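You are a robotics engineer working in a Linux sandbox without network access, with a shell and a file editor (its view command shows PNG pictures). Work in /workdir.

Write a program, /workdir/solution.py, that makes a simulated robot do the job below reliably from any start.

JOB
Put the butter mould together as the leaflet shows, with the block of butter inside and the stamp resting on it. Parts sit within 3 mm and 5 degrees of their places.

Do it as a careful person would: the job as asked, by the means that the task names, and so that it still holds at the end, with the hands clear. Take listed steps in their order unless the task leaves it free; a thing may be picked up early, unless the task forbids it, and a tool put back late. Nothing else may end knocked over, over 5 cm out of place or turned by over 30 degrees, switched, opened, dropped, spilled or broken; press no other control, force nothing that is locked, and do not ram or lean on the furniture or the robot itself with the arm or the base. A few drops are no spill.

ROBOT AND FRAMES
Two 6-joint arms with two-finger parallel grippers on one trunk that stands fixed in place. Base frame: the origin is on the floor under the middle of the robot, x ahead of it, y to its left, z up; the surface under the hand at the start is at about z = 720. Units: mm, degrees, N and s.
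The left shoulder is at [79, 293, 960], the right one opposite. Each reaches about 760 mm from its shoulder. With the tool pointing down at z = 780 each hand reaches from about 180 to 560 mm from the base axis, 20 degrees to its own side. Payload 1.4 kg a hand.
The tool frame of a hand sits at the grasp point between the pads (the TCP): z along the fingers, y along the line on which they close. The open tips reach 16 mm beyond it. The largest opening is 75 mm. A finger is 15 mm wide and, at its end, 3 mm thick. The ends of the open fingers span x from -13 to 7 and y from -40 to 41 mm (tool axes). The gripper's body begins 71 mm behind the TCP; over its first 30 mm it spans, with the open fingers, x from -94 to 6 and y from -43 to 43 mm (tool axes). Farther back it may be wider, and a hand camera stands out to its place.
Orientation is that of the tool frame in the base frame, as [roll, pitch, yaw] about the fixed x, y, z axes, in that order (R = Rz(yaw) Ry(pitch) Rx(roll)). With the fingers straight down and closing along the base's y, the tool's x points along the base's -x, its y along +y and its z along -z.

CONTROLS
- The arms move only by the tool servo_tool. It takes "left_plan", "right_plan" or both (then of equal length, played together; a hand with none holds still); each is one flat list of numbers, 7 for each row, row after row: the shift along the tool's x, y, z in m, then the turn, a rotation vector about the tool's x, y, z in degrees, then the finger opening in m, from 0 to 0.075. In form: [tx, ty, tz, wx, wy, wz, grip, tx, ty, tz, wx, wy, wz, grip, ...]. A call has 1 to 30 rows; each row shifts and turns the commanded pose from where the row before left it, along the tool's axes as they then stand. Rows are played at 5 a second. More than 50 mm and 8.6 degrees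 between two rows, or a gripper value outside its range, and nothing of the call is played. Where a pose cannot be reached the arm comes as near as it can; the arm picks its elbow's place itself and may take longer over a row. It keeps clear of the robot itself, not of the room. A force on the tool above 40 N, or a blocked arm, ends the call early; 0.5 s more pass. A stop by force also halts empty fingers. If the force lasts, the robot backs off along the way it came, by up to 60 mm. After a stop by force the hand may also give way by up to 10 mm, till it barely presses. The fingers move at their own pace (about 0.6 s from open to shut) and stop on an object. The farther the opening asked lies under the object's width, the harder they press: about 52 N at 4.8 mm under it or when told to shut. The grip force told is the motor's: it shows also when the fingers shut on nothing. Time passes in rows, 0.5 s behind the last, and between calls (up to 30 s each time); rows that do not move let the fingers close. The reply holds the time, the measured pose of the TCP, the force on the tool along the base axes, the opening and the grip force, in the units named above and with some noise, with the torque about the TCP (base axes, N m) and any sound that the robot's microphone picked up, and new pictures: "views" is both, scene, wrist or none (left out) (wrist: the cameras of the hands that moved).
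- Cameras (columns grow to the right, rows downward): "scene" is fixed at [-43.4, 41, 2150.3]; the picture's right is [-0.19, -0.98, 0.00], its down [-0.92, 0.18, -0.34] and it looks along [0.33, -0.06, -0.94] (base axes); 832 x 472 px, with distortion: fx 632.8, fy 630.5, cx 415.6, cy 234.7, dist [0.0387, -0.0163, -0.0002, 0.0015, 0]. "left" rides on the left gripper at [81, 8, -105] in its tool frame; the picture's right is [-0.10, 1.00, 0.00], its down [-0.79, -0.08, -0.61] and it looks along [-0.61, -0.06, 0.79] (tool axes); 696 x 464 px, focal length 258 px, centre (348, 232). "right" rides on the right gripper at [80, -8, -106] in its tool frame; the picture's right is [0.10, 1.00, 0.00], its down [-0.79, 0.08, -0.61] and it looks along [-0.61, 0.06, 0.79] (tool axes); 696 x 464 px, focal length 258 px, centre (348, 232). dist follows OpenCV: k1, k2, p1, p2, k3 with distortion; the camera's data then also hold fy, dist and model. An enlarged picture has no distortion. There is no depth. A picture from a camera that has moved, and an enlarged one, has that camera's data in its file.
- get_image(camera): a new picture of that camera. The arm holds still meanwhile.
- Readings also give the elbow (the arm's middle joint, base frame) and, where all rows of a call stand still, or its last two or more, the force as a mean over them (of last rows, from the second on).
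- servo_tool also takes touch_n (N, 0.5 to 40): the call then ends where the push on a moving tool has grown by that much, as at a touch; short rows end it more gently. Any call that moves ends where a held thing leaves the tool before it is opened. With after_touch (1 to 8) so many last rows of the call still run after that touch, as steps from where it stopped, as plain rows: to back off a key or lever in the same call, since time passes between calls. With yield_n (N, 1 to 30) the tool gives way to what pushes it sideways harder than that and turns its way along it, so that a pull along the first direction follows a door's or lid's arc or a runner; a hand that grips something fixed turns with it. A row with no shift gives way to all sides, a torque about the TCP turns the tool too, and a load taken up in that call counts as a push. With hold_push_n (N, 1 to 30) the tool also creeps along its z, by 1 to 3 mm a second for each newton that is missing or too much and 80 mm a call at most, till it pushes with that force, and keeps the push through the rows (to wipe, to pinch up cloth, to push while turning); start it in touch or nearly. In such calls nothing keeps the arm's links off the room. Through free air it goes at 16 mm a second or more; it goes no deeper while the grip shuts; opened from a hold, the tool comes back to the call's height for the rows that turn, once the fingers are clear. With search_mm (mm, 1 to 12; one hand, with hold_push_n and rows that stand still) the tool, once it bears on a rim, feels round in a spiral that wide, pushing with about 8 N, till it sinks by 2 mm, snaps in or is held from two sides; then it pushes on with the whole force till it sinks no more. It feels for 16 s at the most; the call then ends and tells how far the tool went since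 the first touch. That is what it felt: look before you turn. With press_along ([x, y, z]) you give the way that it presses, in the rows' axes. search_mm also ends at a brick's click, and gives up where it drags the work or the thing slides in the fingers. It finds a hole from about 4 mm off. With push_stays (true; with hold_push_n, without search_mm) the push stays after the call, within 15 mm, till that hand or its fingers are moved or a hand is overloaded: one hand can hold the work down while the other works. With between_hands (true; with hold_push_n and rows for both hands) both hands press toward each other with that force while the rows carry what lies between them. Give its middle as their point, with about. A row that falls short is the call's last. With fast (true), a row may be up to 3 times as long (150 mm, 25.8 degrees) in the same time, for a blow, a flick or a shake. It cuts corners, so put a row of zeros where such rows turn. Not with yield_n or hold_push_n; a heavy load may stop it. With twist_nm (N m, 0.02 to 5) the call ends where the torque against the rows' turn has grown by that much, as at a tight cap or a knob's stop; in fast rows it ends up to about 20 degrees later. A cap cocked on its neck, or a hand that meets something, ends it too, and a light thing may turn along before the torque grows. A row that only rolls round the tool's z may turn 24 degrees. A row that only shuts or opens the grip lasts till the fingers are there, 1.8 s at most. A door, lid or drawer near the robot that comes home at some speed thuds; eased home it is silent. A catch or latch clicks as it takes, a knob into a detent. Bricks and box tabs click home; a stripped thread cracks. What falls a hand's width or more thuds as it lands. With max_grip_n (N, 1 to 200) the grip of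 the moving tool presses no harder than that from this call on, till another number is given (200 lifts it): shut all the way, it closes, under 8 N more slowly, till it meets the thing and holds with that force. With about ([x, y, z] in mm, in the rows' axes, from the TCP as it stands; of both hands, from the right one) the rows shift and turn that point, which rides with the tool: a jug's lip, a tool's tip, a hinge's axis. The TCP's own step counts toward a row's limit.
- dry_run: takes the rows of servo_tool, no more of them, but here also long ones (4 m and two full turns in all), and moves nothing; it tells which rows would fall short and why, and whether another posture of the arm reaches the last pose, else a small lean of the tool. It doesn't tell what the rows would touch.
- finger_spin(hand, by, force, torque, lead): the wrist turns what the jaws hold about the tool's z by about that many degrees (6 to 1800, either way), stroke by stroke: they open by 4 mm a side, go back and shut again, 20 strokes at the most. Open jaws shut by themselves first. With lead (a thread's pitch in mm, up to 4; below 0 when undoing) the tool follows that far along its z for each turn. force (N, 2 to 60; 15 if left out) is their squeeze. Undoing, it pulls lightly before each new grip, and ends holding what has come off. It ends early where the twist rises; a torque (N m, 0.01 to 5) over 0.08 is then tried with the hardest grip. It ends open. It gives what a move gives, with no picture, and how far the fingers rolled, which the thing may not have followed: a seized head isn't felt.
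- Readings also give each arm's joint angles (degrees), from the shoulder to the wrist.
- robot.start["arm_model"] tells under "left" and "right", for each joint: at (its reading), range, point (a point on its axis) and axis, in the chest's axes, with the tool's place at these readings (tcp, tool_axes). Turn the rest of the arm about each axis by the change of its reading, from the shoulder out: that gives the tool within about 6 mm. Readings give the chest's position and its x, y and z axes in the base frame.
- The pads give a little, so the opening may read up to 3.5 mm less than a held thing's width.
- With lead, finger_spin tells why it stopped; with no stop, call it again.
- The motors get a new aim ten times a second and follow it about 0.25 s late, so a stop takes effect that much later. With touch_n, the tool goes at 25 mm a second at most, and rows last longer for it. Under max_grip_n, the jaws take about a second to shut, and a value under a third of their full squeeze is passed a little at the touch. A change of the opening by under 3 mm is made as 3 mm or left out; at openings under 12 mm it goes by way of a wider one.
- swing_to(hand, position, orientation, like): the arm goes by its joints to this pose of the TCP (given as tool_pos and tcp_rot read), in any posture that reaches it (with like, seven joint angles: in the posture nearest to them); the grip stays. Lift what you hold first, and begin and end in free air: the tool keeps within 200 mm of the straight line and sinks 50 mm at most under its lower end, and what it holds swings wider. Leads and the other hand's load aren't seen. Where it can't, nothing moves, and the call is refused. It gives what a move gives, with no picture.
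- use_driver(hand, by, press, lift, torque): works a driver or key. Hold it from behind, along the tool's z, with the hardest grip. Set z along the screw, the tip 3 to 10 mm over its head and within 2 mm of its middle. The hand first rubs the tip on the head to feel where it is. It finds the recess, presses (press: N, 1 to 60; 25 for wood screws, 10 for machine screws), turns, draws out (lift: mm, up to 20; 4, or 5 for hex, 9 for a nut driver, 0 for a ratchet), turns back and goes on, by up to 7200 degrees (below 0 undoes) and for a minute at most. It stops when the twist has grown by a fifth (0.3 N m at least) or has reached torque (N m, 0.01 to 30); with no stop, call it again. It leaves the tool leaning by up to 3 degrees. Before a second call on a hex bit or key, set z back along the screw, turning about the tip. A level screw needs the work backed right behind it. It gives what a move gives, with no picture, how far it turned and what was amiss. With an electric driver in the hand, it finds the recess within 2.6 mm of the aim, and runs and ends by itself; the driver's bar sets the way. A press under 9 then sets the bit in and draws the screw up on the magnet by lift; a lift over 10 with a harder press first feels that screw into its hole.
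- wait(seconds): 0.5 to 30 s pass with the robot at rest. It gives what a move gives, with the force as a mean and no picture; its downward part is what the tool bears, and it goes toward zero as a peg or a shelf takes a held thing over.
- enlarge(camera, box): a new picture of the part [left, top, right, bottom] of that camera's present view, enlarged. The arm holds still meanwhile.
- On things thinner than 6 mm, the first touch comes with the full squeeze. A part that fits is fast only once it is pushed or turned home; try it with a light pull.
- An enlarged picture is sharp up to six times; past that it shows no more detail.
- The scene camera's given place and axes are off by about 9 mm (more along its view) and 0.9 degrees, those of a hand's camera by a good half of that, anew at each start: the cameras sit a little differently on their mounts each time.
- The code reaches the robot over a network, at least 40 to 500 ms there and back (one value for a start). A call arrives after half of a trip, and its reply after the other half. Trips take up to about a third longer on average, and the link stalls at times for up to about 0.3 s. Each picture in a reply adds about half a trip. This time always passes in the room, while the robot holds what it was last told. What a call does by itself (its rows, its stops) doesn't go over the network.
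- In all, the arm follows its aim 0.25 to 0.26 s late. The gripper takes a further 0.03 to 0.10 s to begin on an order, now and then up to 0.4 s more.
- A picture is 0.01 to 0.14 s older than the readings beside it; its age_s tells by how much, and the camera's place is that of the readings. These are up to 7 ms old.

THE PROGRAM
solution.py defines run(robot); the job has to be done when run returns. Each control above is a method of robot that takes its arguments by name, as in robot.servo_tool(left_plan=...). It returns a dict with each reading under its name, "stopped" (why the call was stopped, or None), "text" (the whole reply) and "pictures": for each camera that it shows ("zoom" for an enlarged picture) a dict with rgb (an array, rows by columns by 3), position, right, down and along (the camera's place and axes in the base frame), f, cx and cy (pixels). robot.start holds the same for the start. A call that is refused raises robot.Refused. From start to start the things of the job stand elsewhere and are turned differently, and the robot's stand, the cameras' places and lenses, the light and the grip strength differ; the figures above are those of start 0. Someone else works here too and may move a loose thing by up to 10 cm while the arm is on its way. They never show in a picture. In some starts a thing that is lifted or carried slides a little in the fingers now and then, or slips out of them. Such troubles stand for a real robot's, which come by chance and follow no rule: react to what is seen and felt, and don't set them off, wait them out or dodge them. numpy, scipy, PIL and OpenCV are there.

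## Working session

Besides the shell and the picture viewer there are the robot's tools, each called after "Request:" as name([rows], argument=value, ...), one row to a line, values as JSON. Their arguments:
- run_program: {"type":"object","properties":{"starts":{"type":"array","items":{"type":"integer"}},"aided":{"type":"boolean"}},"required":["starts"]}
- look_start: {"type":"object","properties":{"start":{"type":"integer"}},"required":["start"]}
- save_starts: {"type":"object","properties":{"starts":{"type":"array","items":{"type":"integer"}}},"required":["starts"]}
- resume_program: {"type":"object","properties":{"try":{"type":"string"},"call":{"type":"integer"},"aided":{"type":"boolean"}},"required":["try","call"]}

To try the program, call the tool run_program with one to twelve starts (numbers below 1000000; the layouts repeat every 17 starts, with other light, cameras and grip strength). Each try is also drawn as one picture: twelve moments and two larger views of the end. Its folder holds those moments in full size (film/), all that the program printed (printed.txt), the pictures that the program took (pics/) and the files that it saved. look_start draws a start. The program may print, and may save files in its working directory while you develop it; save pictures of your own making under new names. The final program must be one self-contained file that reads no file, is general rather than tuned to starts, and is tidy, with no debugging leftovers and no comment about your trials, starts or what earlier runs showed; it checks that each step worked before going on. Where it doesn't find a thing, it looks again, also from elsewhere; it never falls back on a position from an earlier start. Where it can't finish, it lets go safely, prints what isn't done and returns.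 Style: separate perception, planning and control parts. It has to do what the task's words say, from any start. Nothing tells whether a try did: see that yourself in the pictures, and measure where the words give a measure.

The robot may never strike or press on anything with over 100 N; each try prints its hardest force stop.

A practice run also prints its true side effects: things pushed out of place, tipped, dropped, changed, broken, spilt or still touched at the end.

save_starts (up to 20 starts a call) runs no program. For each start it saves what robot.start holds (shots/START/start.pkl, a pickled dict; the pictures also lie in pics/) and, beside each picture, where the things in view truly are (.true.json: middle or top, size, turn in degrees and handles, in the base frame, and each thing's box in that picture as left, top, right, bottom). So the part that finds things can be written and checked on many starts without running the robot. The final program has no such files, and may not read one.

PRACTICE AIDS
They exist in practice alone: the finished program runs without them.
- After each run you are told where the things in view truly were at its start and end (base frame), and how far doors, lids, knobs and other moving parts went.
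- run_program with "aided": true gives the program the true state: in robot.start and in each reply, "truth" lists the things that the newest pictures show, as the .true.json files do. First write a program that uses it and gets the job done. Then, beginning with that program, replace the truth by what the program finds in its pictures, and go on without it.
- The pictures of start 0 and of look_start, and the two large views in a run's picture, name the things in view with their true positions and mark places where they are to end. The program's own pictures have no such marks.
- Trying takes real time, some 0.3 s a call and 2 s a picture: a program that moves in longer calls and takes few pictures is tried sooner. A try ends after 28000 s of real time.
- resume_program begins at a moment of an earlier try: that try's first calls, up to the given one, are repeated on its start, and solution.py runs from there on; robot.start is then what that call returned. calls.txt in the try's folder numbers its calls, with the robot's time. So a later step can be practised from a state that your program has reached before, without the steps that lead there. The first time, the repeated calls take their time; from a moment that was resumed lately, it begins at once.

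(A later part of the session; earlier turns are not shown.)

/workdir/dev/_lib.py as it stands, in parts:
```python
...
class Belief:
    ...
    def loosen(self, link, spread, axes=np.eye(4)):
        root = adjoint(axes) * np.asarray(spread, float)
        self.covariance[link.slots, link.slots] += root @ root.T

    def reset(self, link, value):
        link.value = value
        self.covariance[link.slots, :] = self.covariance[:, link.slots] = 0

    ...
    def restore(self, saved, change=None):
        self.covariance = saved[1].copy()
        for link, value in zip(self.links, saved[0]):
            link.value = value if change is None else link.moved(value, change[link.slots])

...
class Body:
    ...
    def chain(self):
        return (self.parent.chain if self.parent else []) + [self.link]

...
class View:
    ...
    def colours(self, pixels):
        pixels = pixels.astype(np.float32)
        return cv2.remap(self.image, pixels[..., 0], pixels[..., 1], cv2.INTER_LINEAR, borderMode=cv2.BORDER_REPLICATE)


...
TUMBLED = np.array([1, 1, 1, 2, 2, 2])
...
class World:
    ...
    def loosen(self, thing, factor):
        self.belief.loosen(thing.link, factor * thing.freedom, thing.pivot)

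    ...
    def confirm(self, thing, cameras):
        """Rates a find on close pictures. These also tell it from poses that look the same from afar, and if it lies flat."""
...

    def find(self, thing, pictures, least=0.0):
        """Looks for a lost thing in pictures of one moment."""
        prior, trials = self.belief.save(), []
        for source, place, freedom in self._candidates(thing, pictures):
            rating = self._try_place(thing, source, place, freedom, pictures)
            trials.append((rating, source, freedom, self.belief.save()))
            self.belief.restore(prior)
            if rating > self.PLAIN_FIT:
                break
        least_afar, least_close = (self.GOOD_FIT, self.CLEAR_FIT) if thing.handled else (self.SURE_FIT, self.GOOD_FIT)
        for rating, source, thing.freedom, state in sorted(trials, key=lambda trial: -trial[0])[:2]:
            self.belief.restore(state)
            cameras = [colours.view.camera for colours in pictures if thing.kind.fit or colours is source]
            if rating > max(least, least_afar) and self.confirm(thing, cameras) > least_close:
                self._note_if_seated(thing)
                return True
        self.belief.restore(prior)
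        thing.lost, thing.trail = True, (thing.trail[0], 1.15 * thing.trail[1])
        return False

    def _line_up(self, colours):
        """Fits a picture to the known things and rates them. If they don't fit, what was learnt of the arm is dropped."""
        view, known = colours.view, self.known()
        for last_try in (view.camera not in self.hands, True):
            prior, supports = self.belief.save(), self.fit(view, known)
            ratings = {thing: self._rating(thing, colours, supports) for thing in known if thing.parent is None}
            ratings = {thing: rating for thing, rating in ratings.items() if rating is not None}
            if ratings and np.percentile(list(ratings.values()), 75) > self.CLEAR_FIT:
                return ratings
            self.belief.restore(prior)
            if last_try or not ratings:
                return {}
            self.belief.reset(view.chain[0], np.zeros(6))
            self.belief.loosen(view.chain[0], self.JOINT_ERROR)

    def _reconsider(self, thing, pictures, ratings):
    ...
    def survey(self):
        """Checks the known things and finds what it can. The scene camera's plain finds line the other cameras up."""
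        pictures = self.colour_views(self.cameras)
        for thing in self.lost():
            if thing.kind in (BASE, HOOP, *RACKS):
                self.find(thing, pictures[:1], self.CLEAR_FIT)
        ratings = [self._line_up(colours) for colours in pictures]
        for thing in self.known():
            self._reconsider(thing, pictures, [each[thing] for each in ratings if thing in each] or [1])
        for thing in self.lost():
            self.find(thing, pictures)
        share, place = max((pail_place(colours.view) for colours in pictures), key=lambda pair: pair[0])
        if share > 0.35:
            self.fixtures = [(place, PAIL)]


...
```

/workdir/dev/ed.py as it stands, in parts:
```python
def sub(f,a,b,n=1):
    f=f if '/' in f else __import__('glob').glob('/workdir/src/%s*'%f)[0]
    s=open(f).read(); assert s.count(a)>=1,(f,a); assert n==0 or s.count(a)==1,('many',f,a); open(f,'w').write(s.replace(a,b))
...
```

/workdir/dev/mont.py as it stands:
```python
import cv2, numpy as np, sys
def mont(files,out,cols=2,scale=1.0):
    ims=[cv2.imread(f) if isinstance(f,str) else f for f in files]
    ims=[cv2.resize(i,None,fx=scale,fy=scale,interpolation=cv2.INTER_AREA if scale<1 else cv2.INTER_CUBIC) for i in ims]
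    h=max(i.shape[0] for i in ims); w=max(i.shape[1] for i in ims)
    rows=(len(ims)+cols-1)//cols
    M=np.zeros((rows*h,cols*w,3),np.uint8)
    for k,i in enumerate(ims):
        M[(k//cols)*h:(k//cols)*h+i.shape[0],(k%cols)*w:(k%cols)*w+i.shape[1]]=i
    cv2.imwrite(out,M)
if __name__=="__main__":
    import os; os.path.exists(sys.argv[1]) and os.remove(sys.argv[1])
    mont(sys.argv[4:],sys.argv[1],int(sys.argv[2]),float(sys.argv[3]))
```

View /tmp/m.png

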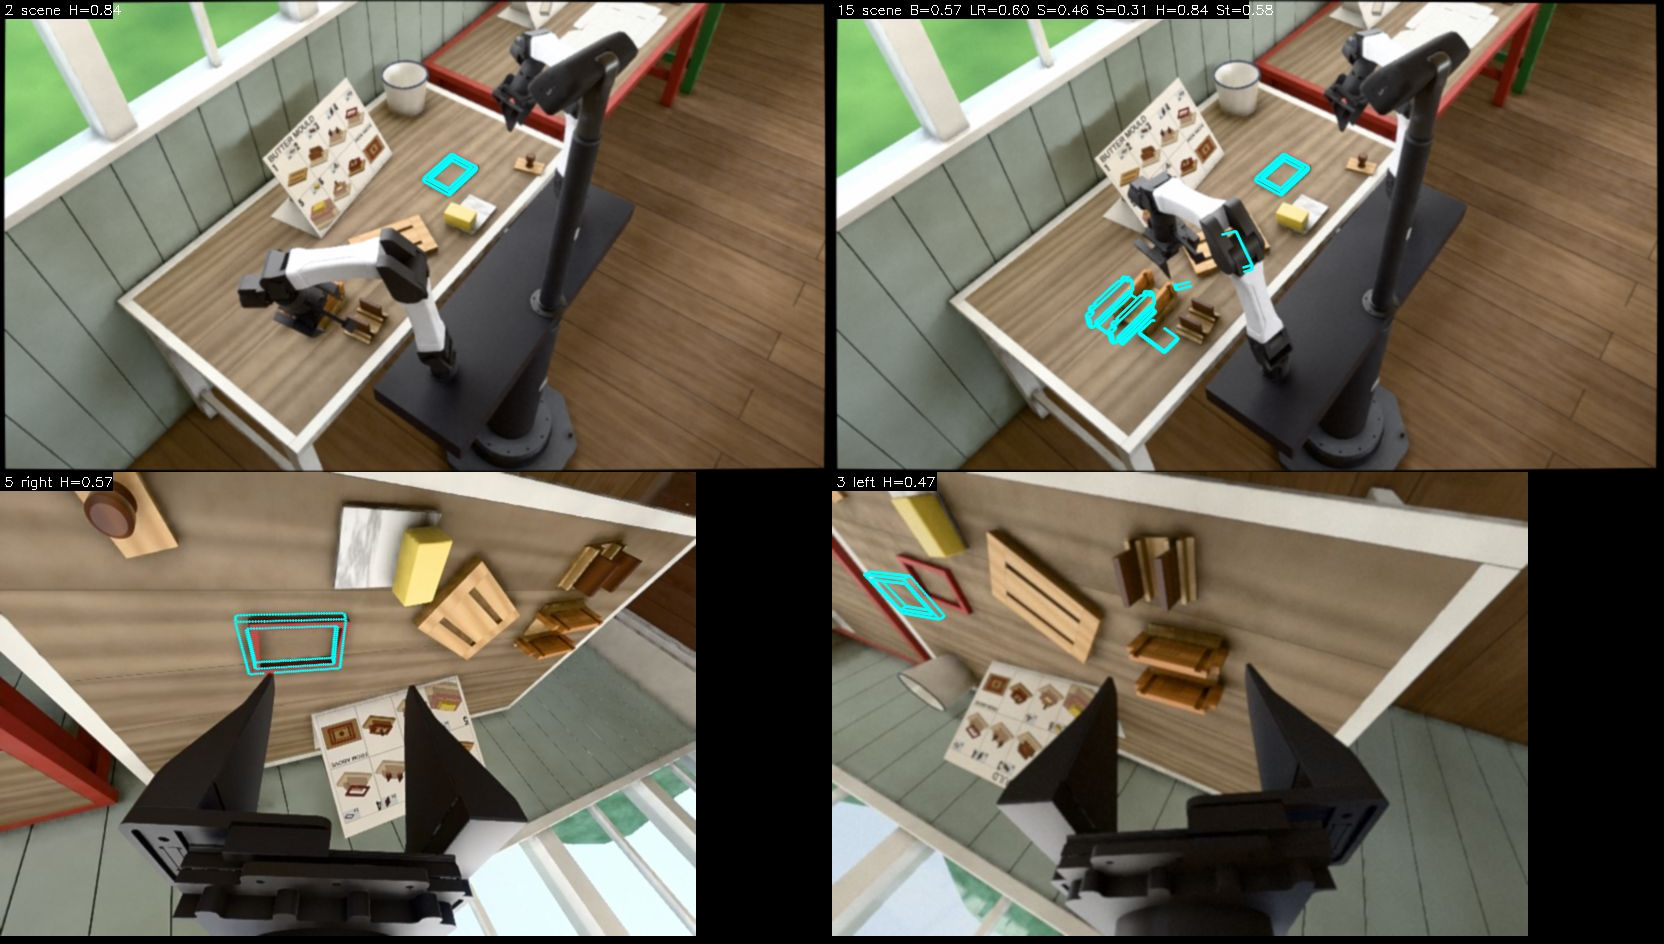

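```bash
cd /workdir && cat src/30_fit.py
```

```text
# ----------------------------------------------------------------------------
# Perception
# ----------------------------------------------------------------------------

class Link:
    """An uncertain transform. Chains of links place the cameras and the parts."""

    def __init__(self, value):
        self.value, self.slots = value, None

    def matrix(self):
        return self.value

    def basis(self):
        """The twist, in the link's own frame, for a unit change of each parameter."""
        return np.eye(6)

    def moved(self, value, change):
        return value @ from_twist(change)


def chain_pose(chain):
    return functools.reduce(np.matmul, (link.matrix() for link in chain))


class Belief:
    """The joint uncertainty of all links (an error-state Kalman filter)."""

    def __init__(self):
        self.links, self.covariance = [], np.zeros((0, 0))

    def add(self, link, spread):
        link.slots = slice(6 * len(self.links), 6 * len(self.links) + 6)
        self.links.append(link)
        self.covariance = np.pad(self.covariance, (0, 6))
        self.loosen(link, spread)
        return link

    def loosen(self, link, spread, axes=np.eye(4)):
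        root = adjoint(axes) * np.asarray(spread, float)
        self.covariance[link.slots, link.slots] += root @ root.T

    def reset(self, link, value):
        link.value = value
        self.covariance[link.slots, :] = self.covariance[:, link.slots] = 0

    def attach(self, link, change):
        """Moves a link's end by an exact transform."""
        carry = np.eye(len(self.covariance))
        carry[link.slots, link.slots] = adjoint(inverse(change))
        link.value, self.covariance = link.value @ change, carry @ self.covariance @ carry.T

    def save(self):
        return [link.value for link in self.links], self.covariance.copy()

    def restore(self, saved, change=None):
        self.covariance = saved[1].copy()
        for link, value in zip(self.links, saved[0]):
            link.value = value if change is None else link.moved(value, change[link.slots])

    def jacobian(self, chain):
        """How the end of a chain twists (robot's frame) with every parameter."""
        result, frame = np.zeros((6, len(self.covariance))), np.eye(4)
        for link in chain:
            frame = frame @ link.matrix()
            result[:, link.slots] += adjoint(frame) @ link.basis()
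        return result

    def spread(self, chain, other):
        """The standard deviations of one chain's end against another's, in its own frame."""
        relative = adjoint(inverse(chain_pose(chain))) @ (self.jacobian(chain) - self.jacobian(other))
        return np.sqrt(np.diag(relative @ self.covariance @ relative.T))

    def sighted(self, chain, camera, spread):
        """Notes that a chain's end lies within `spread` mm of the camera's sight line to where it is believed to be."""
        origin = chain_pose(chain)[:3, 3]
        ray = origin - chain_pose(camera)[:3, 3]
        relative = adjoint(shift(*-origin))[:3] @ (self.jacobian(chain) - self.jacobian(camera))
        rows = (np.eye(3) - np.outer(ray, ray) / (ray @ ray)) @ relative
        shared = rows @ self.covariance
        self.covariance = self.covariance - shared.T @ np.linalg.solve(shared @ rows.T + spread ** 2 * np.eye(3), shared)


class Body:
    """A shape at the end of a chain of links."""

    def __init__(self, name, shape, link):
        self.name, self.shape, self.link, self.parent = name, shape, link, None

    @property
    def chain(self):
        return (self.parent.chain if self.parent else []) + [self.link]

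    @property
    def pose(self):
        return chain_pose(self.chain)


class View:
    """An undistorted picture, taken by the camera at the end of a chain."""

    def __init__(self, camera, picture, chain):
        self.camera, self.chain, rgb = camera, chain, np.ascontiguousarray(picture["rgb"])
        self.focal = np.array([picture["f"], picture.get("fy", picture["f"])], float)
        self.centre = np.array([picture["cx"], picture["cy"]], float) - 0.5
        if np.any(picture.get("dist", 0)):
            matrix = np.vstack([np.c_[np.diag(self.focal), self.centre], (0, 0, 1)])
            rgb = cv2.undistort(rgb, matrix, np.array(picture["dist"], float))
        self.size = np.array(rgb.shape[1::-1])
        self.image = cv2.GaussianBlur(rgb.astype(np.float32), (0, 0), 0.7)

    @property
    def pose(self):
        return chain_pose(self.chain)

    def pixels(self, in_camera):
        return in_camera[..., :2] / np.maximum(in_camera[..., 2:], 1) * self.focal + self.centre

    def project(self, points):
        return self.pixels(apply(inverse(self.pose), points))

    def shows(self, pixels, margin=0):
        return ((pixels >= margin) & (pixels <= self.size - 1 - margin)).all(axis=-1)

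    def colours(self, pixels):
        pixels = pixels.astype(np.float32)
        return cv2.remap(self.image, pixels[..., 0], pixels[..., 1], cv2.INTER_LINEAR, borderMode=cv2.BORDER_REPLICATE)


def free_sight(points, eye, solids):
    """What share of the way to each point lies in front of all solids. A solid is a pose and its boxes."""
    shares = np.ones(len(points))
    for frame, boxes in solids:
        local = inverse(frame)
        ends, start = apply(local, points), apply(local, eye)
        hull = np.array([[boxes[:, 0].min(axis=0), boxes[:, 1].max(axis=0)]])
        suspects = np.flatnonzero(first_hits(hull, start, ends) < shares)
        if len(suspects):
            hits = in_batches(functools.partial(first_hits, boxes, start), ends[suspects])
            shares[suspects] = np.minimum(shares[suspects], hits)
    return shares


def hidden(points, eye, solids):
    return free_sight(points, eye, solids) < 1


class EdgeSamples:
    """The visible edge points of some bodies, and how they move across their edges in a picture."""

    def __init__(self, belief, view, bodies, solids):
        camera, camera_jacobian = view.pose, belief.jacobian(view.chain)
        parts = [self._of_body(view, camera, body, solids, belief.jacobian(body.chain) - camera_jacobian)
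                 for body in bodies]
        self.owner = np.concatenate([np.full(len(part[0]), i) for i, part in enumerate(parts)])
        self.pixel, self.normal, self.jacobian, self.outline, self.noise = map(np.concatenate, zip(*parts))

    @staticmethod
    def _of_body(view, camera, body, solids, twist_jacobian):
        shape, frame, eye = body.shape, body.pose, camera[:3, 3]
        to_camera = inverse(camera) @ frame
        index, points, outline = shape.edges_from(apply(inverse(frame), eye))
        outward = (shape.face_a + shape.face_b)[index]
        keep = view.shows(view.pixels(apply(to_camera, points)), 3) & (outline | (shape.radius == 0))
        keep[keep] = ~hidden(apply(frame, (shape.points[index] + 0.05 * outward)[keep]), eye, solids)
        index, points, outline, outward = index[keep], points[keep], outline[keep], outward[keep]
        seen = apply(to_camera, points)
        pixel = view.pixels(seen)
        tangent = view.pixels(apply(to_camera, points + 0.1 * shape.along[index])) - pixel
        normal = tangent[:, ::-1] * (1, -1) / (np.linalg.norm(tangent, axis=1, keepdims=True) + 1e-9)
        beside = view.pixels(apply(to_camera, points + 0.1 * outward)) - pixel
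        normal *= np.where((beside * normal).sum(1) < 0, -1, 1)[:, None]
        slope = normal * view.focal / seen[:, 2:]
        gradient = np.c_[slope, -(slope * seen[:, :2]).sum(1) / seen[:, 2]]
        by_twist = np.c_[gradient, np.radians(np.cross(seen, gradient))]
        # The samples of one edge share its error, so each counts for less the more there are.
        shared = 0.15 ** 2 + ((0.08 + 0.1 * shape.radius) * view.focal[0] / seen[:, 2]) ** 2
        noise = 0.4 ** 2 + shared * np.bincount(shape.edge[index], minlength=1)[shape.edge[index]]
        return pixel, normal, by_twist @ adjoint(inverse(camera)) @ twist_jacobian, outline, noise

    def peaks(self, view, reach, step):
        """Strengths and exact offsets of the picture's edges on a line across each sample."""
        offsets = step * np.arange(-math.ceil(reach / step) - 2, math.ceil(reach / step) + 3)
        line = self.pixel[:, None] + offsets[None, :, None] * self.normal[:, None]
        tangent = self.normal[:, None, ::-1] * (1, -1)
        profile = sum(view.colours(line + t * tangent) for t in (-1.5, 0, 1.5)) / 3
        contrast = np.linalg.norm(profile[:, 2:] - profile[:, :-2], axis=2) / (2 * step)
        before, here, after = contrast[:, :-2], contrast[:, 1:-1], contrast[:, 2:]
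        is_peak = (here > before) & (here >= after) & view.shows(line[:, 2:-2], 1)
        strength = is_peak * np.clip((here / (25 + profile[:, 2:-2].mean(axis=2)) - 0.015) / 0.06, 0, 1)
        exact = offsets[2:-2] + is_peak * step * 0.5 * (before - after) / np.minimum(before - 2 * here + after, -1e-9)
        return strength.astype(np.float32), exact.astype(np.float32)


def search_edges(samples, view, root, rng):
    """Tries many shifts that the belief allows and lets each slide to the nearest edges; gives the best."""
    count, motion = len(samples.pixel), samples.jacobian @ root
    effects, modes = np.linalg.eigh(motion.T @ motion)
    rank = int(np.clip((effects > 0.09 * count).sum(), 1, 12))
    motion = (motion @ modes[:, -rank:]).astype(np.float32)
    typical = np.percentile(np.linalg.norm(motion, axis=1), 70)
    strength, exact = samples.peaks(view, np.clip(3 * typical + 4, 6, 150), 1.0)
    strength *= np.where(samples.outline, 1.0, 0.6)[:, None].astype(np.float32)
    middle, rows = strength.shape[1] // 2, np.arange(count)
    products = (motion[:, :, None] * motion[:, None, :]).reshape(count, -1)
    guesses = rng.normal(size=(int(np.clip(60 * typical, 40, 900)), rank)).astype(np.float32)
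    guesses[0] = 0
    evidence = min(0.3, 60 / count)
    for width in np.geomspace(max(1.2, 0.3 * typical), 1.2, 5):
        kernel = np.exp(-0.5 * (np.arange(-math.ceil(3 * width), math.ceil(3 * width) + 1) / width) ** 2)[None]
        mass, moment = (cv2.filter2D(a, -1, kernel, borderType=cv2.BORDER_CONSTANT) for a in (strength, strength * exact))
        target, trust = moment / np.maximum(mass, 1e-4), mass / (mass + 0.3)
        for _ in range(3):
            cells = np.clip(np.rint(guesses @ motion.T).astype(int) + middle, 0, 2 * middle)
            weights = trust[rows, cells] * (evidence / width ** 2)
            normal = (weights @ products).reshape(-1, rank, rank) + np.eye(rank)
            guesses = np.linalg.solve(normal, ((weights * target[rows, cells]) @ motion)[..., None])[..., 0].astype(np.float32)
        cells = np.clip(np.rint(guesses @ motion.T).astype(int) + middle, 0, 2 * middle)
        score = 2 * evidence * trust[rows, cells].sum(axis=1) - 0.5 * (guesses ** 2).sum(axis=1)
        guesses = guesses[np.argsort(-score)[:max(20, len(guesses) // 2)]]
    return modes[:, -rank:] @ guesses[0]


def fit_edges(belief, view, bodies, solids, rng):
    """Updates the belief so that the bodies' edges lie on the picture's.

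    Returns, for each body, the share of its visible edges that the picture bears out, and their number of samples.
    """
    prior = belief.save()
    values, vectors = np.linalg.eigh(belief.covariance)
    root = vectors * np.sqrt(np.maximum(values, 0))
    change = np.zeros(len(root))
    for stage, reach in enumerate((None, 5, 3, 2, 1.5)):
        samples = EdgeSamples(belief, view, bodies, solids())
        if len(samples.pixel) < 12:
            belief.restore(prior)
            return [(0.0, 0)] * len(bodies)
        if reach is None:
            change = search_edges(samples, view, root, rng)
        else:
            strength, exact = samples.peaks(view, reach, 0.5)
            best = (strength * np.exp(-0.5 * (exact / (0.6 * reach)) ** 2)).argmax(axis=1)
            strength, offset = (a[np.arange(len(best)), best] for a in (strength, exact))
            motion, step = samples.jacobian @ root, np.zeros(len(root))
            for _ in range(3):
                miss = offset - motion @ step
                weights = strength / samples.noise / (1 + (miss / (0.3 * reach)) ** 2) ** 2
                information = (motion.T * weights) @ motion + np.eye(len(root))
                step = np.linalg.solve(information, motion.T @ (weights * offset) - change)
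            change = change + step
        belief.restore(prior, root @ change)
    belief.covariance = root @ np.linalg.solve(information, root.T)
    borne_out = (strength > 0.15) & (np.abs(offset - motion @ step) < 1.0)
    counts = np.where(samples.outline, 1.0, 0.3 + 0.7 * borne_out)
    owned = [samples.owner == i for i in range(len(bodies))]
    return [(borne_out[own].sum() / max(counts[own].sum(), 1), int(own.sum())) for own in owned]


def groove_evidence(view, place, solids):
    """How strongly a view shows a side board's grooves on the face where its model has them; negative for the other.

    Each probe is a line of points across a groove's place, on a face or on the top edge, with plain wood at both ends.
    """
    spots = [(3.5, 70, 0, 1)] * 3 + [(6, z, 1, 0) for z in range(25, 70, 10)]
    probes = [([(x + step, sign * y, z) for step in (-9.5, -2.5, 0, 2.5, 9.5)], (0, sign * out, up), -sign)
              for x in (52, -52) for sign in (1, -1) for y, z, out, up in spots]
    eye, total = view.pose[:3, 3], 0.0
    for points, normal, vote in probes:
        points = apply(place, points)
        pixels, ray = view.project(points), eye - points[2]
        if (ray @ place[:3, :3] @ normal > 0.35 * np.linalg.norm(ray) and np.linalg.norm(pixels[0] - pixels[-1]) > 16
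                and view.shows(pixels).all() and not hidden(points, eye, solids).any()):
            light = np.log(view.colours(pixels[None])[0].mean(axis=1) + 10)
            contrast = np.abs(light[1:-1, None] - light[[0, -1]]).min(axis=1).max()
            total += vote * np.clip(contrast / 0.14 - 1, -1, 1)
    return total
```

```bash
cd /workdir && head -40 runs/060_start10/log.txt | cut -c1-160; cat dev/all_detect.sh; cat dev/t_detect.py 2>/dev/null | head -80; ls dev; ls shots
```

```text
cd /workdir/dev; export OMP_NUM_THREADS=1 OPENBLAS_NUM_THREADS=1
timeout 550 python3 t_detect.py 17 18 19 20 21 22 23 24 25 > /tmp/a.txt & sleep 1; timeout 550 python3 t_detect.py 26 27 28 29 30 31 32 33 > /tmp/b.txt; wait; cat /tmp/a.txt /tmp/b.txt
from offline import *
from mont import mont
import os
_t=World._try_place; _f=World.find; _m=Template.match; LOG=[]; O=[]; M=[]
def m(self,*a):
    r=_m(self,*a); M.append('%s%s'%(a[0].view.camera[0],'-' if r is None else '%.0f'%(100*r))); return r
Template.match=m
def tp(self,thing,*a):
    M.clear(); r=_t(self,thing,*a); e=error(thing,TR); LOG.append((r,'%.2f(%s)%s'%(r,''.join(M),'' if e is None else '[%.0f/%.0f]'%e),e)); return r
def f(self,th,*a):
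    LOG.clear(); v=_f(self,th,*a); L=sorted(LOG,key=lambda t:-t[0]); e=error(th,TR) if v else None
    if not v or len(L)>1 or (e and (e[0]>45 or abs(e[1])>4)):
        wrong=[l for l in L[1:] if l[2] and (l[2][0]>45 or abs(l[2][1])>8)]
        O.append('%s:%s %s'%(th.name[:5],'' if v else 'NONE',' '.join(l[1] for l in L[:1]+wrong[:1])))
    return v
World._try_place=tp; World.find=f
for n in map(int,sys.argv[1:]):
    t0=time.time(); R,arms,w,cal=parked(n); TR=LAYOUTS[n%17]; O.clear()
    pics=w.survey()
    E=[e for e in (error(th,TR) for th in w.known()) if e]
    print(n,all(cal),'LOST' ,[t.name for t in w.lost()],'err %.0f/%.0f'%tuple(np.abs(E).max(0)),' | '.join(O),'%.0fs'%(time.time()-t0),flush=True)
_lib.py
all_detect.sh
all_plan.sh
attempts.py
basic.py
brief.sh
build.py
colours.py
drops.py
ed.py
fall.py
fallback_034.py
fallback_039.py
fallback_052.py
fallen.pkl
fingers.py
fingers2.py
harness.py
kb.py
keys.py
kin.py
kp.py
lay.png
lay.py
laydraw.py
layouts.py
m1.png
m2.png
meas1.py
measure.py
mont.py
moves.py
offline.py
resume.sh
seated_stats.py
span.sh
t8.py
t_base.py
t_body.py
t_cal.py
t_cand.py
t_detect.py
t_fall.py
t_fallen.py
t_find.py
t_find2.py
t_grip.py
t_grip2.py
t_grip3.py
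t_grip4.py
t_hand.py
t_ins.py
t_leaf.py
t_leaf2.py
t_mem.py
t_moves.py
t_pail.py
t_plan.py
t_prec.py
t_prec2.py
t_prec3.py
t_recon.py
t_rel.py
t_state.py
t_survey.py
t_way.py
t_way2.py
t_weak.py
truth.py
x_fric.py
x_joint.py
x_stiff.py
0
1
10
11
12
13
14
15
16
2
3
4
5
6
7
8
9head: cannot open 'runs/060_start10/log.txt' for reading: No such file or directory
```

```bash
cd /workdir && cat dev/offline.py; cat dev/harness.py | head -150
```

```text
"""A fake robot that replays the survey pictures."""
import sys,pickle,glob,time; sys.path.insert(0,'/workdir'); sys.path.insert(0,'/workdir/dev')
import numpy as np, cv2
src='\n\n'.join(open(f).read() for f in sorted(glob.glob('/workdir/src/*.py')))
open('/workdir/dev/_lib.py','w').write(src)
from _lib import *
from layouts import LAYOUTS
np.set_printoptions(precision=1,suppress=True,linewidth=200)
class Fake:
    def __init__(s,n):
        s.d=pickle.load(open(glob.glob(f'/workdir/runs/01[23]_start{n}/survey.pkl')[0],'rb')); s.start=s.d['start']; s.zooms=0
    def get_image(s,camera): return s.d[camera]
    def enlarge(s,camera,box):
        s.zooms+=1
        p=dict(s.d[camera]['pictures'][camera]); rgb=np.ascontiguousarray(p['rgb']); l,t,r,b=box; H,W=rgb.shape[:2]
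        if np.any(p.get('dist',0)):
            K=np.array([[p['f'],0,p['cx']-.5],[0,p.get('fy',p['f']),p['cy']-.5],[0,0,1]]); rgb=cv2.undistort(rgb,K,np.array(p['dist'],float))
        k=min(W/(r-l),H/(b-t),1.5); im=cv2.resize(rgb[t:b,l:r],None,fx=k,fy=k,interpolation=cv2.INTER_CUBIC)
        p.update(rgb=im,fy=p.get('fy',p['f'])*k,f=p['f']*k,cx=(p['cx']-l)*k,cy=(p['cy']-t)*k,dist=0)
        return {'pictures':{'zoom':p}}
NAMES={'base':'butter mould base','side board':'grooved side board','end board':'dark end board','hoop':'mould hoop','butter':'block of cold butter','stamp':'butter stamp','slab':'butter slab','long rack':'long board rack','short rack':'short board rack'}
def error(thing,truth):
    c=apply(thing.pose,thing.shape.corners.mean(0)); T=[t for t in truth if t['name']==NAMES.get(thing.name)]
    if not T: return None
    t=min(T,key=lambda t:np.linalg.norm(c[:2]-t['centre'][:2])); dy=90 if thing.kind is END_BOARD else 0
    return np.linalg.norm(c[:2]-t['centre'][:2]),(heading(thing.pose)-t['yaw']-dy+90)%180-90
def overlay(world,view,things,scale=1):
    im=np.clip(view.image,0,255).astype(np.uint8)[...,::-1].copy()
    if things:
        S=EdgeSamples(world.belief,view,things,world.occluders(view.camera))
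        for u in S.pixel: cv2.circle(im,tuple(np.int32(u*16)),8,(255,255,0),-1,cv2.LINE_AA,4)
    return im
def parked(n):
    R=Fake(n); arms={s:Arm(R,s) for s in ('left','right')}; w=World(R,arms)
    cal=[w.calibrate(w.cameras[s]) for s in arms]
    for s,a in arms.items():
        mount=inverse(a.linkage.forward(a.joints))@camera_pose(R.start['pictures'][s])
        a.joints=a.linkage.inverse(camera_pose(R.d[s]['pictures'][s])@inverse(mount)); w.follow_arm(a,False)
    return R,arms,w,cal
import pickle,time,os,traceback
np.set_printoptions(precision=1,suppress=True,linewidth=200)
LOG=open('log.txt','w',buffering=1); COUNT=[0]; CALLS=[0]; STATE={'t':0,'truth':{}}
def log(*a): print('[%d %.0fs]'%(CALLS[0],STATE['t']),*a,file=LOG)
NAMES={'base':'butter mould base','side board':'grooved side board','end board':'dark end board','hoop':'mould hoop','butter':'block of cold butter','stamp':'butter stamp','slab':'butter slab','long rack':'long board rack','short rack':'short board rack'}
SHORT={'base':'B','side board':'S','end board':'E','hoop':'H','butter':'Bu','stamp':'St','slab':'Sl','long rack':'LR','short rack':'SR','leaflet':'Lf'}
class Spy:
    def __init__(s,r): s._r=r; s.start=r.start; s.Refused=r.Refused
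    def __getattr__(s,n):
        f=getattr(s._r,n)
        def g(**k):
            if CALLS[0]>=globals().get('MAXCALLS',700): raise Enough()
            CALLS[0]+=1; out=f(**k); STATE['t']=out.get('time_s',STATE['t'])
            if out.get('truth'): new={t['name'] for t in out['truth']}; STATE['truth']=list(out['truth'])+[t for t in STATE['truth'] if t['name'] not in new]
            if out.get('stopped') or any('out of reach' in x for x in out): log('STOP',n,out.get('stopped'),[(x,out[x]) for x in out if 'reach' in x])
            snd=[(x,out[x]) for x in out if 'sound' in x or 'heard' in x or 'micro' in x]
            if snd: log('SOUND',snd)
            return out
        return g
def truth_error(w,th):
    T=[t for t in STATE['truth'] if t['name']==NAMES.get(th.name)]; B=[t for t in STATE['truth'] if t['name']==NAMES['base']]
    if not T: return ''
    mid=lambda x:apply(x.pose,(x.shape.corners.min(0)+x.shape.corners.max(0))/2)
    c=mid(th); t=min(T,key=lambda t:np.linalg.norm(c-t['centre'])); e=c-t['centre']
    if B and th is not w.base and not w.base.lost and np.linalg.norm(c-mid(w.base))<170: return '<%.0f,%.0f,%.0f>'%tuple(e-(mid(w.base)-B[0]['centre']))
    return '(%.0f,%.0f,%.0f)'%tuple(e)
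def overlay(world,view,bodies,text):
    im=np.clip(view.image,0,255).astype(np.uint8)[...,::-1].copy(); bodies=[b for b in bodies if not b.root.lost]
    if bodies:
        for u in EdgeSamples(world.belief,view,bodies,world.occluders(view.camera)).pixel: cv2.circle(im,tuple(np.int32(u*16)),12,(255,255,0),-1,cv2.LINE_AA,4)
    cv2.rectangle(im,(0,0),(8*len(text),18),(0,0,0),-1); cv2.putText(im,text,(4,14),0,0.45,(255,255,255),1)
    cv2.imwrite('ov_%03d.jpg'%COUNT[0],im,[cv2.IMWRITE_JPEG_QUALITY,80])
def wrap(cls,name,before=None,after=None):
    f=getattr(cls,name)
    def g(self,*a,**k):
        if before: before(self,*a,**k)
        try: r=f(self,*a,**k)
        except Mishap as e:
            if not getattr(e,'logged',0): e.logged=1; log('MISHAP',e,'in',name)
            raise
        if after: after(self,r,*a,**k)
        return r
    setattr(cls,name,g)
import io,zlib,base64
def known_objects():
    table={}
    for n,v in list(globals().items()):
        if isinstance(v,type) and v.__module__==World.__module__ or n in('Carry','Holds'): table['c:'+n]=v
        if isinstance(v,Kind):
            table['k:'+v.name]=v; table['s:'+v.name]=v.shape
            if v.fit:
                for i,seat in enumerate(v.fit.seats):
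                    for j,p in enumerate(seat): table['p:%s:%d:%d'%(v.name,i,j)]=p
    return table
def dumps(obj,keep=None):
    ids={id(v):k for k,v in known_objects().items()}
    class P(pickle.Pickler):
        def persistent_id(s,o):
            if isinstance(o,Spy): return 'robot'
            if isinstance(o,np.ndarray) and o.ndim==3 and o.size>200000:
                return ('img',cv2.imencode('.png',np.clip(o+.5,0,255).astype(np.uint8))[1].tobytes()) if any(o is k for k in (keep if isinstance(keep,list) else [keep])) else 'none'
            return ids.get(id(o))
    b=io.BytesIO(); P(b,4).dump(obj); return zlib.compress(b.getvalue(),1)
def loads(data,robot=None):
    table=dict(known_objects(),robot=robot,none=None)
    class U(pickle.Unpickler):
        def persistent_load(s,k): return cv2.imdecode(np.frombuffer(k[1],np.uint8),1).astype(np.float32) if isinstance(k,tuple) else table[k]
    return U(io.BytesIO(zlib.decompress(data))).load()
DUMPS=[0]
def before_fit(self,view,bodies): STATE['before']=self.belief.save()
def after_fit(self,sup,view,bodies):
    if globals().get('DUMPALL') or DUMPS[0]<30 and any(v is not None and v<0.68 and (b.seat is None or v<0.5) for b,v in sup.items()):
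        DUMPS[0]+=1; now=self.belief.save(); self.belief.restore(STATE['before'])
        open('fit_%03d.pkl'%(COUNT[0]+1),'wb').write(dumps((self,view,bodies,STATE['truth']),view.image)); self.belief.restore(now)
    COUNT[0]+=1; s=' '.join('%s=%s'%(SHORT[b.name],'-' if v is None else '%.2f'%v) for b,v in sup.items())
    overlay(self,view,bodies,f'{COUNT[0]} {view.camera} {s}')
    log('   look',COUNT[0],view.camera[0],s,' '.join(SHORT[b.name]+truth_error(self,b) for b in (bodies[:1]+bodies[1:][-1:]) if truth_error(self,b)))
wrap(World,'fit',before=before_fit,after=after_fit)
wrap(World,'find',after=lambda s,r,th,*a:log(' find',th.name,r,th.pose[:3,3] if r else '','%.0f tilt %.0f'%(heading(th.pose),tilt(th.pose)) if r else '',truth_error(s,th) if r else ''))
wrap(World,'colour_views',after=lambda s,r,c:STATE.update(pics=r))
def after_survey(self,r):
    log(' pail',[f[0][:2,3] for f in self.fixtures])
    for p in STATE['pics']: COUNT[0]+=1; overlay(self,p.view,self.known(),f'{COUNT[0]} survey {p.view.camera}')
    log(' survey',COUNT[0],'lost',[t.name for t in self.lost()])
wrap(World,'survey',after=after_survey)
wrap(World,'_check_grooves',before=lambda s,v,b:STATE.update(votes=b.groove_votes,ev=groove_evidence(v,b.pose,s.occluders(v.camera,[b]))),after=lambda s,r,v,b:b.seat is None and log('     grooves',v.camera[0],s.things.index(b),'%.1f %+.1f'%(STATE['votes'],STATE['ev'])))
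wrap(World,'calibrate',after=lambda s,r,v:log('calibrate',v.camera,r))
def show(c):
    if c is None or c.thing is None: return str(c and 'NO WAY')
    return '%s %s cost %.1f %s %s'%(c.thing.name,c.side,c.cost,'' if c.taken is None else to_twist(c.taken@DOWN),'SEAT %s'%c.seat[:2,3] if c.seat is not None else '%s %s %s %s'%('SHOVE' if c.held is None else 'TABLE',c.place[:2,3],offset(c.place,c.thing.pose),'xyz'[np.abs(c.place[2,:3]).argmax()]))+(' THEN '+show(c.sequel) if c.sequel else '')
wrap(Planner,'next_carry',after=lambda s,r:log('=== PLAN',show(r)))
wrap(Planner,'onward',after=lambda s,r,*a,**k:log('=== ONWARD',show(r)))
wrap(Skills,'take',after=lambda s,r,c:log(' taken, width',s.held_width,'N',s.arms[c.side].reply[c.side+'_grasp_force'],'in hand',to_twist(c.held@c.thing.link.value)))
def rel(s,r,side,part,seat): log('  REL',to_twist(inverse(seat)@inverse(s.world.base.pose)@part.pose),'base',s.world.base.pose[:2,3],'%.1f'%heading(s.world.base.pose))
wrap(Skills,'_see_mould',after=rel)
for n in ('_land','_feel_along','let_go','_check_seated','rise','deliver','_centre'): wrap(Skills,n,before=lambda s,*a,n=n,**k:log(' >',n))
wrap(Skills,'_push_home',after=lambda s,r,*a:log(' > push_home',r))
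wrap(Skills,'_check_seated',after=lambda s,r,p,*a:log(' SEATED',p.name))
wrap(Skills,'travel'); wrap(Job,'_advance',before=lambda s:open('state_%03d.pkl'%CALLS[0],'wb').write(dumps((s,CALLS[0],COUNT[0]))))
MOVES=[]
def before_follow(s,path,speed=30.0,free=True,**k): MOVES.append(dict(side=s.side,path=np.array(path),speed=speed,free=free,q0=s.joints.copy(),aim0=s.aim.copy(),droop=s.drag.state.T.ravel().copy(),dir0=s.direction.copy()))
def after_follow(s,r,*a,**k): MOVES[-1].update(call=CALLS[0],q=s.joints.copy(),aim=s.aim.copy(),dir=s.direction.copy(),done=r,force=s.reply[s.side+'_contact_force'],torque=s.reply[s.side+'_ft_torque'],width=s.width,by=[f.name for f in traceback.extract_stack() if f.name not in('g','_follow','after_follow')][-2:])
wrap(Arm,'follow',before=before_follow,after=after_follow)
def before_find(self,thing,pictures,*a):
    STATE['trials']=[]
    if thing.handled and len(pictures)>1 and STATE.setdefault('finds',0)<14:
        STATE['finds']+=1; open('find_%03d.pkl'%CALLS[0],'wb').write(dumps((self,thing,[p.view for p in pictures],STATE['truth']),[p.view.image for p in pictures]))
wrap(World,'find',before=before_find,after=lambda s,r,th,*a:th.handled and log('     ratings',' '.join(STATE['trials'])))
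wrap(World,'_try_place',after=lambda s,r,th,src,pl,fr,p:STATE['trials'].append('%s%s%.0f'%('T' if fr[3]==2 else '',src.view.camera[0],100*r)))
class Enough(BaseException): pass
_run=run
def run(robot):
    t=time.time()
    try:
        if 'RESUME' in globals():
            job,CALLS[0],COUNT[0]=loads(base64.b64decode(RESUME),Spy(robot)); job.mishaps.clear(); job.world.__dict__.setdefault('fixtures',[]); job.run()
        else: _run(Spy(robot))
    except Enough: print('ENOUGH')
    except Exception: log(traceback.format_exc()); print('CRASH',traceback.format_exc()[-600:])
    try:
        B=[t for t in STATE['truth'] if t['name']==NAMES['base']][0]; F=inverse(shift(*B['centre'][:2])@turn('z',B['yaw']))
        log('FINAL',*['%s%s%.0f'%(SHORT[k],apply(F,t['centre']),(t['yaw']-B['yaw']+90)%360-90) for k in ('side board','end board','hoop','butter','stamp') for t in STATE['truth'] if t['name']==NAMES[k]])
    except Exception: pass
    pickle.dump(MOVES,open('moves.pkl','wb')); log('END real %.0f s cpu %.0f s'%(time.time()-t,time.process_time()))
```

```bash
cd /workdir && for d in runs/*_start*; do [ -f $d/log.txt ] && echo "$d $(grep -m1 'look [0-9]* s ' $d/log.txt | cut -c1-90)"; done | awk '{split($1,a,"start"); if(!(a[2] in s)){s[a[2]]=1; print}}' | sed 's/runs\///' | awk '{print $1,$NF}' | tr '\n' ';'
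```

```text
014_start1 B(-9,-2,-0);015_start0 B(-9,-3,-0);015_start2 B(7,-11,-0);015_start3 B(-10,2,-0);015_start5 B(-9,-12,0);015_start6 B(-17,-0,-0);015_start9 H(15,4,-0);022_start10 H(-23,-5,-0);022_start4 B(-12,-29,0);022_start7 B(-18,-10,-0);022_start8 B(-18,-14,-0);023_start11 B(-1,-2,-0);030_start17 B(-7,-1,0);030_start34 B(15,-6,-0);032_start19 B(-6,-5,0);032_start21 B(-16,-7,-0);032_start26 B(3,-7,0);037_start41 B(-7,-6,0);037_start45 B(-24,-1,-0);037_start46 B(12,8,0);037_start47 B(-28,-7,-0);037_start48 B(13,-17,-0);037_start50 B(9,5,-0);038_start52 B(-22,-18,-0);039_start103 B=0.97;039_start104 B=0.89;039_start105 B=0.97;039_start106 B=0.93;039_start107 B=0.87;039_start108 B=0.97;039_start109 B=0.91;039_start110 B=0.93;039_start111 B=0.97;039_start113 B=0.93;039_start114 B=0.86;039_start115 B=0.96;044_start120 B(-2,0,-0);044_start121 B(1,2,-0);044_start122 B(-2,6,0);044_start123 B(8,-5,0);044_start124 B(-8,-6,-0);044_start125 B(-13,2,0);044_start126 B(-12,-2,-0);044_start127 B(-18,-0,0);044_start128 B(-12,-4,-0);044_start129 B(-16,-5,-0);044_start130 B(-16,-11,0);044_start131 B(3,-4,-0);047_start12 B(3,-11,-0);047_start13 B(-16,3,0);047_start14 B(-7,49,0);047_start15 B(12,-3,0);047_start16 B(-4,9,-0);048_start200 s;048_start201 B=0.87;048_start202 B=0.95;048_start203 B=0.92;048_start204 B=0.87;048_start205 H=1.00;048_start206 B=0.97;048_start207 B=1.00;048_start208 B=1.00;048_start209 B=0.96;048_start210 B=0.98;048_start211 B=0.91;049_start212 S=0.89;049_start213 B=0.99;049_start214 B=0.99;049_start215 B=0.91;049_start216 B=0.87;049_start218 B=0.87;049_start219 B=0.92;049_start220 B=0.89;049_start221 B=0.96;049_start223 B=0.87;049_start234 B=0.89;053_start1012 E=0.99;053_start1013 B=0.96;053_start1014 B=0.88;053_start1015 B=0.89;053_start1016 B=0.93;053_start1017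 B=0.88;053_start1022 B=0.94;053_start1026 B=0.96;053_start1027 B=0.94;053_start1028 B=0.96;053_start1033 B=1.00;053_start1039 B=0.95;058_start1040 B=0.88;058_start1041 B=0.96;058_start1042 B=0.92;058_start1043 B=0.97;058_start1044 B=0.97;058_start1045 S=0.99;058_start1048 B=0.98;058_start1049 B=0.84;058_start1050 B=1.00;058_start1052 B=0.95;058_start1053 B=0.98;058_start1056 B=0.96;
```

```bash
cd /workdir && for r in 022 034 046 047; do grep -m3 -E 'look|find' runs/${r}_start10/log.txt | cut -c1-120; grep -m1 'look' runs/${r}_start10/log.txt; done; cd dev && python3 mont.py /tmp/m.png 2 1 ../runs/062_start10/ov_001.jpg ../runs/062_start10/ov_022.jpg ../runs/047_start10/ov_001.jpg ../runs/034_start10/ov_001.jpg; ls ../runs/062_start10/pics | head -30
```

```text
[7 9s]  find base False   
[7 9s]  find long rack False   
[7 9s]  find short rack False   
[8 9s]    look 1 s H=1.00 H(-23,-5,-0)
[7 9s]  find base False   
[7 9s]  find long rack False   
[7 9s]  find short rack False   
[8 9s]    look 1 s H=1.00 H(-26,-7,-0)
[8 9s]    look 1 s B=0.80 B(-15,-10,-0)
[8 9s]  find base True [440.5  -7.6 720. ] -119 tilt 0 (-15,-10,-0)
[8 9s]  find long rack False   
[8 9s]    look 1 s B=0.80 B(-15,-10,-0)
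000_left.json
000_left.png
000_right.json
000_right.png
000_scene.json
000_scene.png
006_scene.json
006_scene.png
007_left.json
007_left.png
008_right.json
008_right.png
009_zoom.json
009_zoom.png
010_zoom.json
010_zoom.png
012_zoom.json
012_zoom.png
013_zoom.json
013_zoom.png
015_zoom.json
015_zoom.png
016_zoom.json
016_zoom.png
019_scene.json
019_scene.png
020_left.json
020_left.png
021_right.json
021_right.pnggrep: runs/034_start10/log.txt: No such file or directory
grep: runs/034_start10/log.txt: No such file or directory
[ WARN:0@0.016] global loadsave.cpp:275 findDecoder imread_('../runs/034_start10/ov_001.jpg'): can't open/read file: check file path/integrity
Traceback (most recent call last):
  File "/workdir/dev/mont.py", line 13, in <module>
    mont(sys.argv[4:],sys.argv[1],int(sys.argv[2]),float(sys.argv[3]))
    ~~~~^^^^^^^^^^^^^^^^^^^^^^^^^^^^^^^^^^^^^^^^^^^^^^^^^^^^^^^^^^^^^^
  File "/workdir/dev/mont.py", line 4, in mont
    ims=[cv2.resize(i,None,fx=scale,fy=scale,interpolation=cv2.INTER_AREA if scale<1 else cv2.INTER_CUBIC) for i in ims]
         ~~~~~~~~~~^^^^^^^^^^^^^^^^^^^^^^^^^^^^^^^^^^^^^^^^^^^^^^^^^^^^^^^^^^^^^^^^^^^^^^^^^^^^^^^^^^^^^^^
cv2.error: OpenCV(4.12.0) /io/opencv/modules/imgproc/src/resize.cpp:4208: error: (-215:Assertion failed) !ssize.empty() in function 'resize'
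```

View /tmp/m.png

```text
The path /tmp/m.png does not exist. Please provide a valid path.
```

```bash
cd /workdir/dev && python3 mont.py /tmp/m.png 2 0.8 ../runs/062_start10/ov_001.jpg ../runs/046_start10/ov_001.jpg ../runs/062_start10/pics/009_zoom.png ../runs/046_start10/pics/009_zoom.png; cat ../runs/062_start10/pics/009_zoom.json; echo; cat ../runs/046_start10/pics/009_zoom.json; grep -n "HOOP" ../src/26_parts.py
```

```text
{"position": [-356.9, 876.4, 2179.2], "right": [-0.8004, -0.5994, 0.0], "down": [-0.4577, 0.6112, -0.6457], "along": [0.3871, -0.5168, -0.7636], "f": 3782.9, "cx": 213.9, "cy": 603.7, "age_s": 0.02}
152:HOOP = Kind(
205:STEPS = (SIDE_BOARD, END_BOARD, HOOP, BUTTER, STAMP)[ WARN:0@0.020] global loadsave.cpp:275 findDecoder imread_('../runs/046_start10/pics/009_zoom.png'): can't open/read file: check file path/integrity
Traceback (most recent call last):
  File "/workdir/dev/mont.py", line 13, in <module>
    mont(sys.argv[4:],sys.argv[1],int(sys.argv[2]),float(sys.argv[3]))
    ~~~~^^^^^^^^^^^^^^^^^^^^^^^^^^^^^^^^^^^^^^^^^^^^^^^^^^^^^^^^^^^^^^
  File "/workdir/dev/mont.py", line 4, in mont
    ims=[cv2.resize(i,None,fx=scale,fy=scale,interpolation=cv2.INTER_AREA if scale<1 else cv2.INTER_CUBIC) for i in ims]
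         ~~~~~~~~~~^^^^^^^^^^^^^^^^^^^^^^^^^^^^^^^^^^^^^^^^^^^^^^^^^^^^^^^^^^^^^^^^^^^^^^^^^^^^^^^^^^^^^^^
cv2.error: OpenCV(4.12.0) /io/opencv/modules/imgproc/src/resize.cpp:4208: error: (-215:Assertion failed) !ssize.empty() in function 'resize'

cat: ../runs/046_start10/pics/009_zoom.json: No such file or directory
```

View /tmp/m.png

```text
The path /tmp/m.png does not exist. Please provide a valid path.
```

```bash
cd /workdir/dev && python3 mont.py /tmp/m.png 2 0.8 ../runs/062_start10/ov_001.jpg ../runs/046_start10/ov_001.jpg ../runs/062_start10/pics/009_zoom.png
```

```text
(no output)
```

View /tmp/m.png

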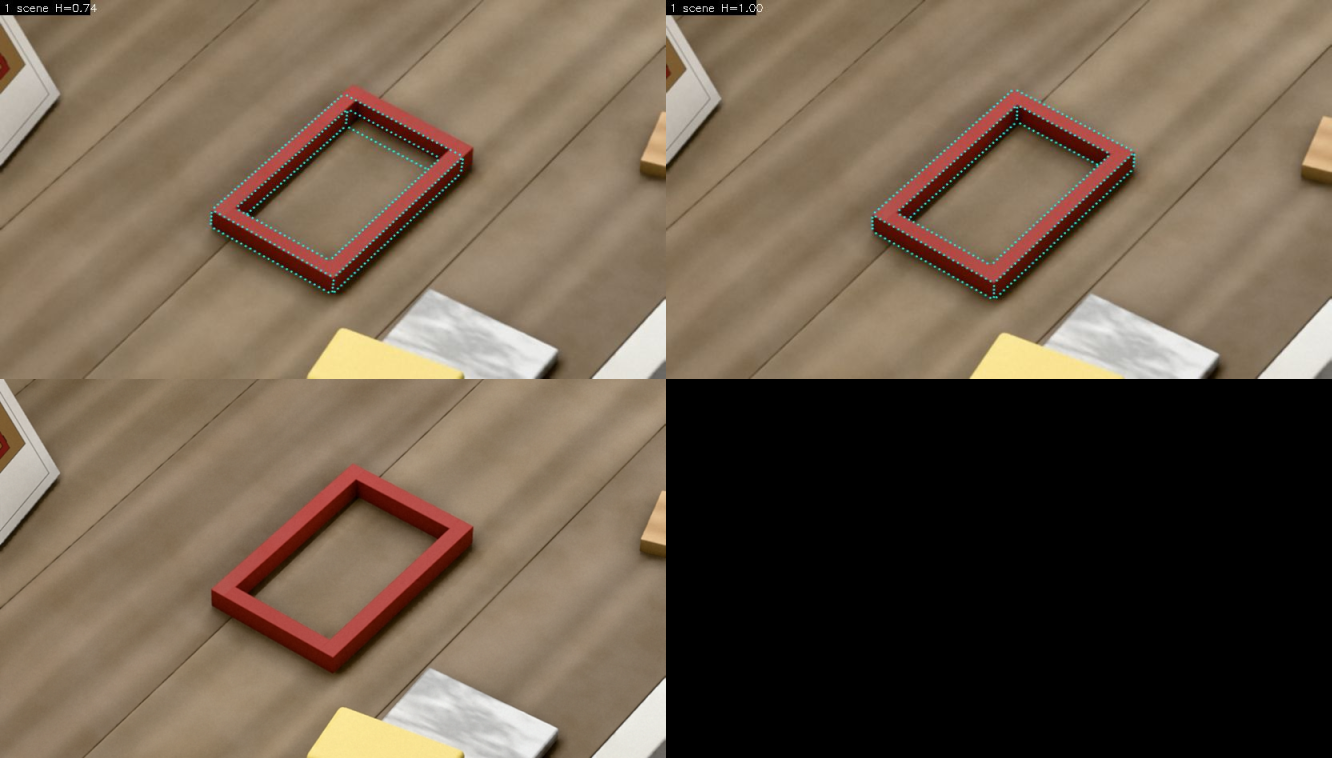

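```bash
cd /workdir/dev && cat ed.py && python3 - <<'E'
from ed import *
sub('30','''        self.value, self.slots = value, None
''','''        self.value, self.slots, self.given = value, None, None
''')
sub('30','''        link.slots = slice(6 * len(self.links), 6 * len(self.links) + 6)
''','''        link.slots, link.given = slice(6 * len(self.links), 6 * len(self.links) + 6), (link.value, spread)
''')
sub('30','''    def attach(self, link, change):''','''    def forget(self, link):
        """Drops all that was learnt about a link since it was added."""
        value, spread = link.given
        self.reset(link, value)
        self.loosen(link, spread)

    def attach(self, link, change):''')
sub('40','''        """Fits a picture to the known things and rates them. If they don't fit, what was learnt of the arm is dropped."""''','''        """Fits a picture to the known things and rates them. If they don't fit, its camera's place is learnt anew."""''')
sub('40','''for last_try in (view.camera not in self.hands, True):''','''for last_try in (False, True):''')
sub('40','''            self.belief.reset(view.chain[0], np.zeros(6))
            self.belief.loosen(view.chain[0], self.JOINT_ERROR)
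''','''            self.belief.forget(view.chain[0])
''')
sub('40','''        least_afar, least_close = (self.GOOD_FIT, self.CLEAR_FIT) if thing.handled else (self.SURE_FIT, self.GOOD_FIT)
        for rating, source, thing.freedom, state in sorted(trials, key=lambda trial: -trial[0])[:2]:
            self.belief.restore(state)
            cameras = [colours.view.camera for colours in pictures if thing.kind.fit or colours is source]
            if rating > max(least, least_afar) and self.confirm(thing, cameras) > least_close:
''','''        least_afar = max(least_afar, self.GOOD_FIT if thing.handled else self.SURE_FIT)
        for rating, source, thing.freedom, state in sorted(trials, key=lambda trial: -trial[0])[:2]:
            self.belief.restore(state)
            cameras = [colours.view.camera for colours in pictures if thing.kind.fit or colours is source]
            unusual = thing.handled or thing.freedom is TUMBLED
            if rating > least_afar and self.confirm(thing, cameras) > max(least_close, unusual * self.CLEAR_FIT):
''')
sub('40','''    def find(self, thing, pictures, least=0.0):
        """Looks for a lost thing in pictures of one moment."""''','''    def find(self, thing, pictures, least_afar=GOOD_FIT, least_close=GOOD_FIT):
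        """Looks for a lost thing in pictures of one moment. A find has to fit them, and close pictures too."""''')
sub('40','''self.find(thing, pictures[:1], self.CLEAR_FIT)''','''self.find(thing, pictures[:1], self.CLEAR_FIT, self.PLAIN_FIT)''')
E
grep -n "\.find(" ../src/*.py
```

```text
def sub(f,a,b,n=1):
    f=f if '/' in f else __import__('glob').glob('/workdir/src/%s*'%f)[0]
    s=open(f).read(); assert s.count(a)>=1,(f,a); assert n==0 or s.count(a)==1,('many',f,a); open(f,'w').write(s.replace(a,b))
def cut(f,a,b,new):
    """replace from a up to (not including) b"""
    f=f if '/' in f else __import__('glob').glob('/workdir/src/%s*'%f)[0]
    s=open(f).read(); i=s.index(a); j=s.index(b,i) if b else len(s); open(f,'w').write(s[:i]+new+s[j:])
../src/40_world.py:432:        if max(ratings) > self.GOOD_FIT and not self.find(thing, pictures, np.mean(ratings) + 0.05):
../src/40_world.py:440:                self.find(thing, pictures[:1], self.CLEAR_FIT, self.PLAIN_FIT)
../src/40_world.py:445:            self.find(thing, pictures)
```

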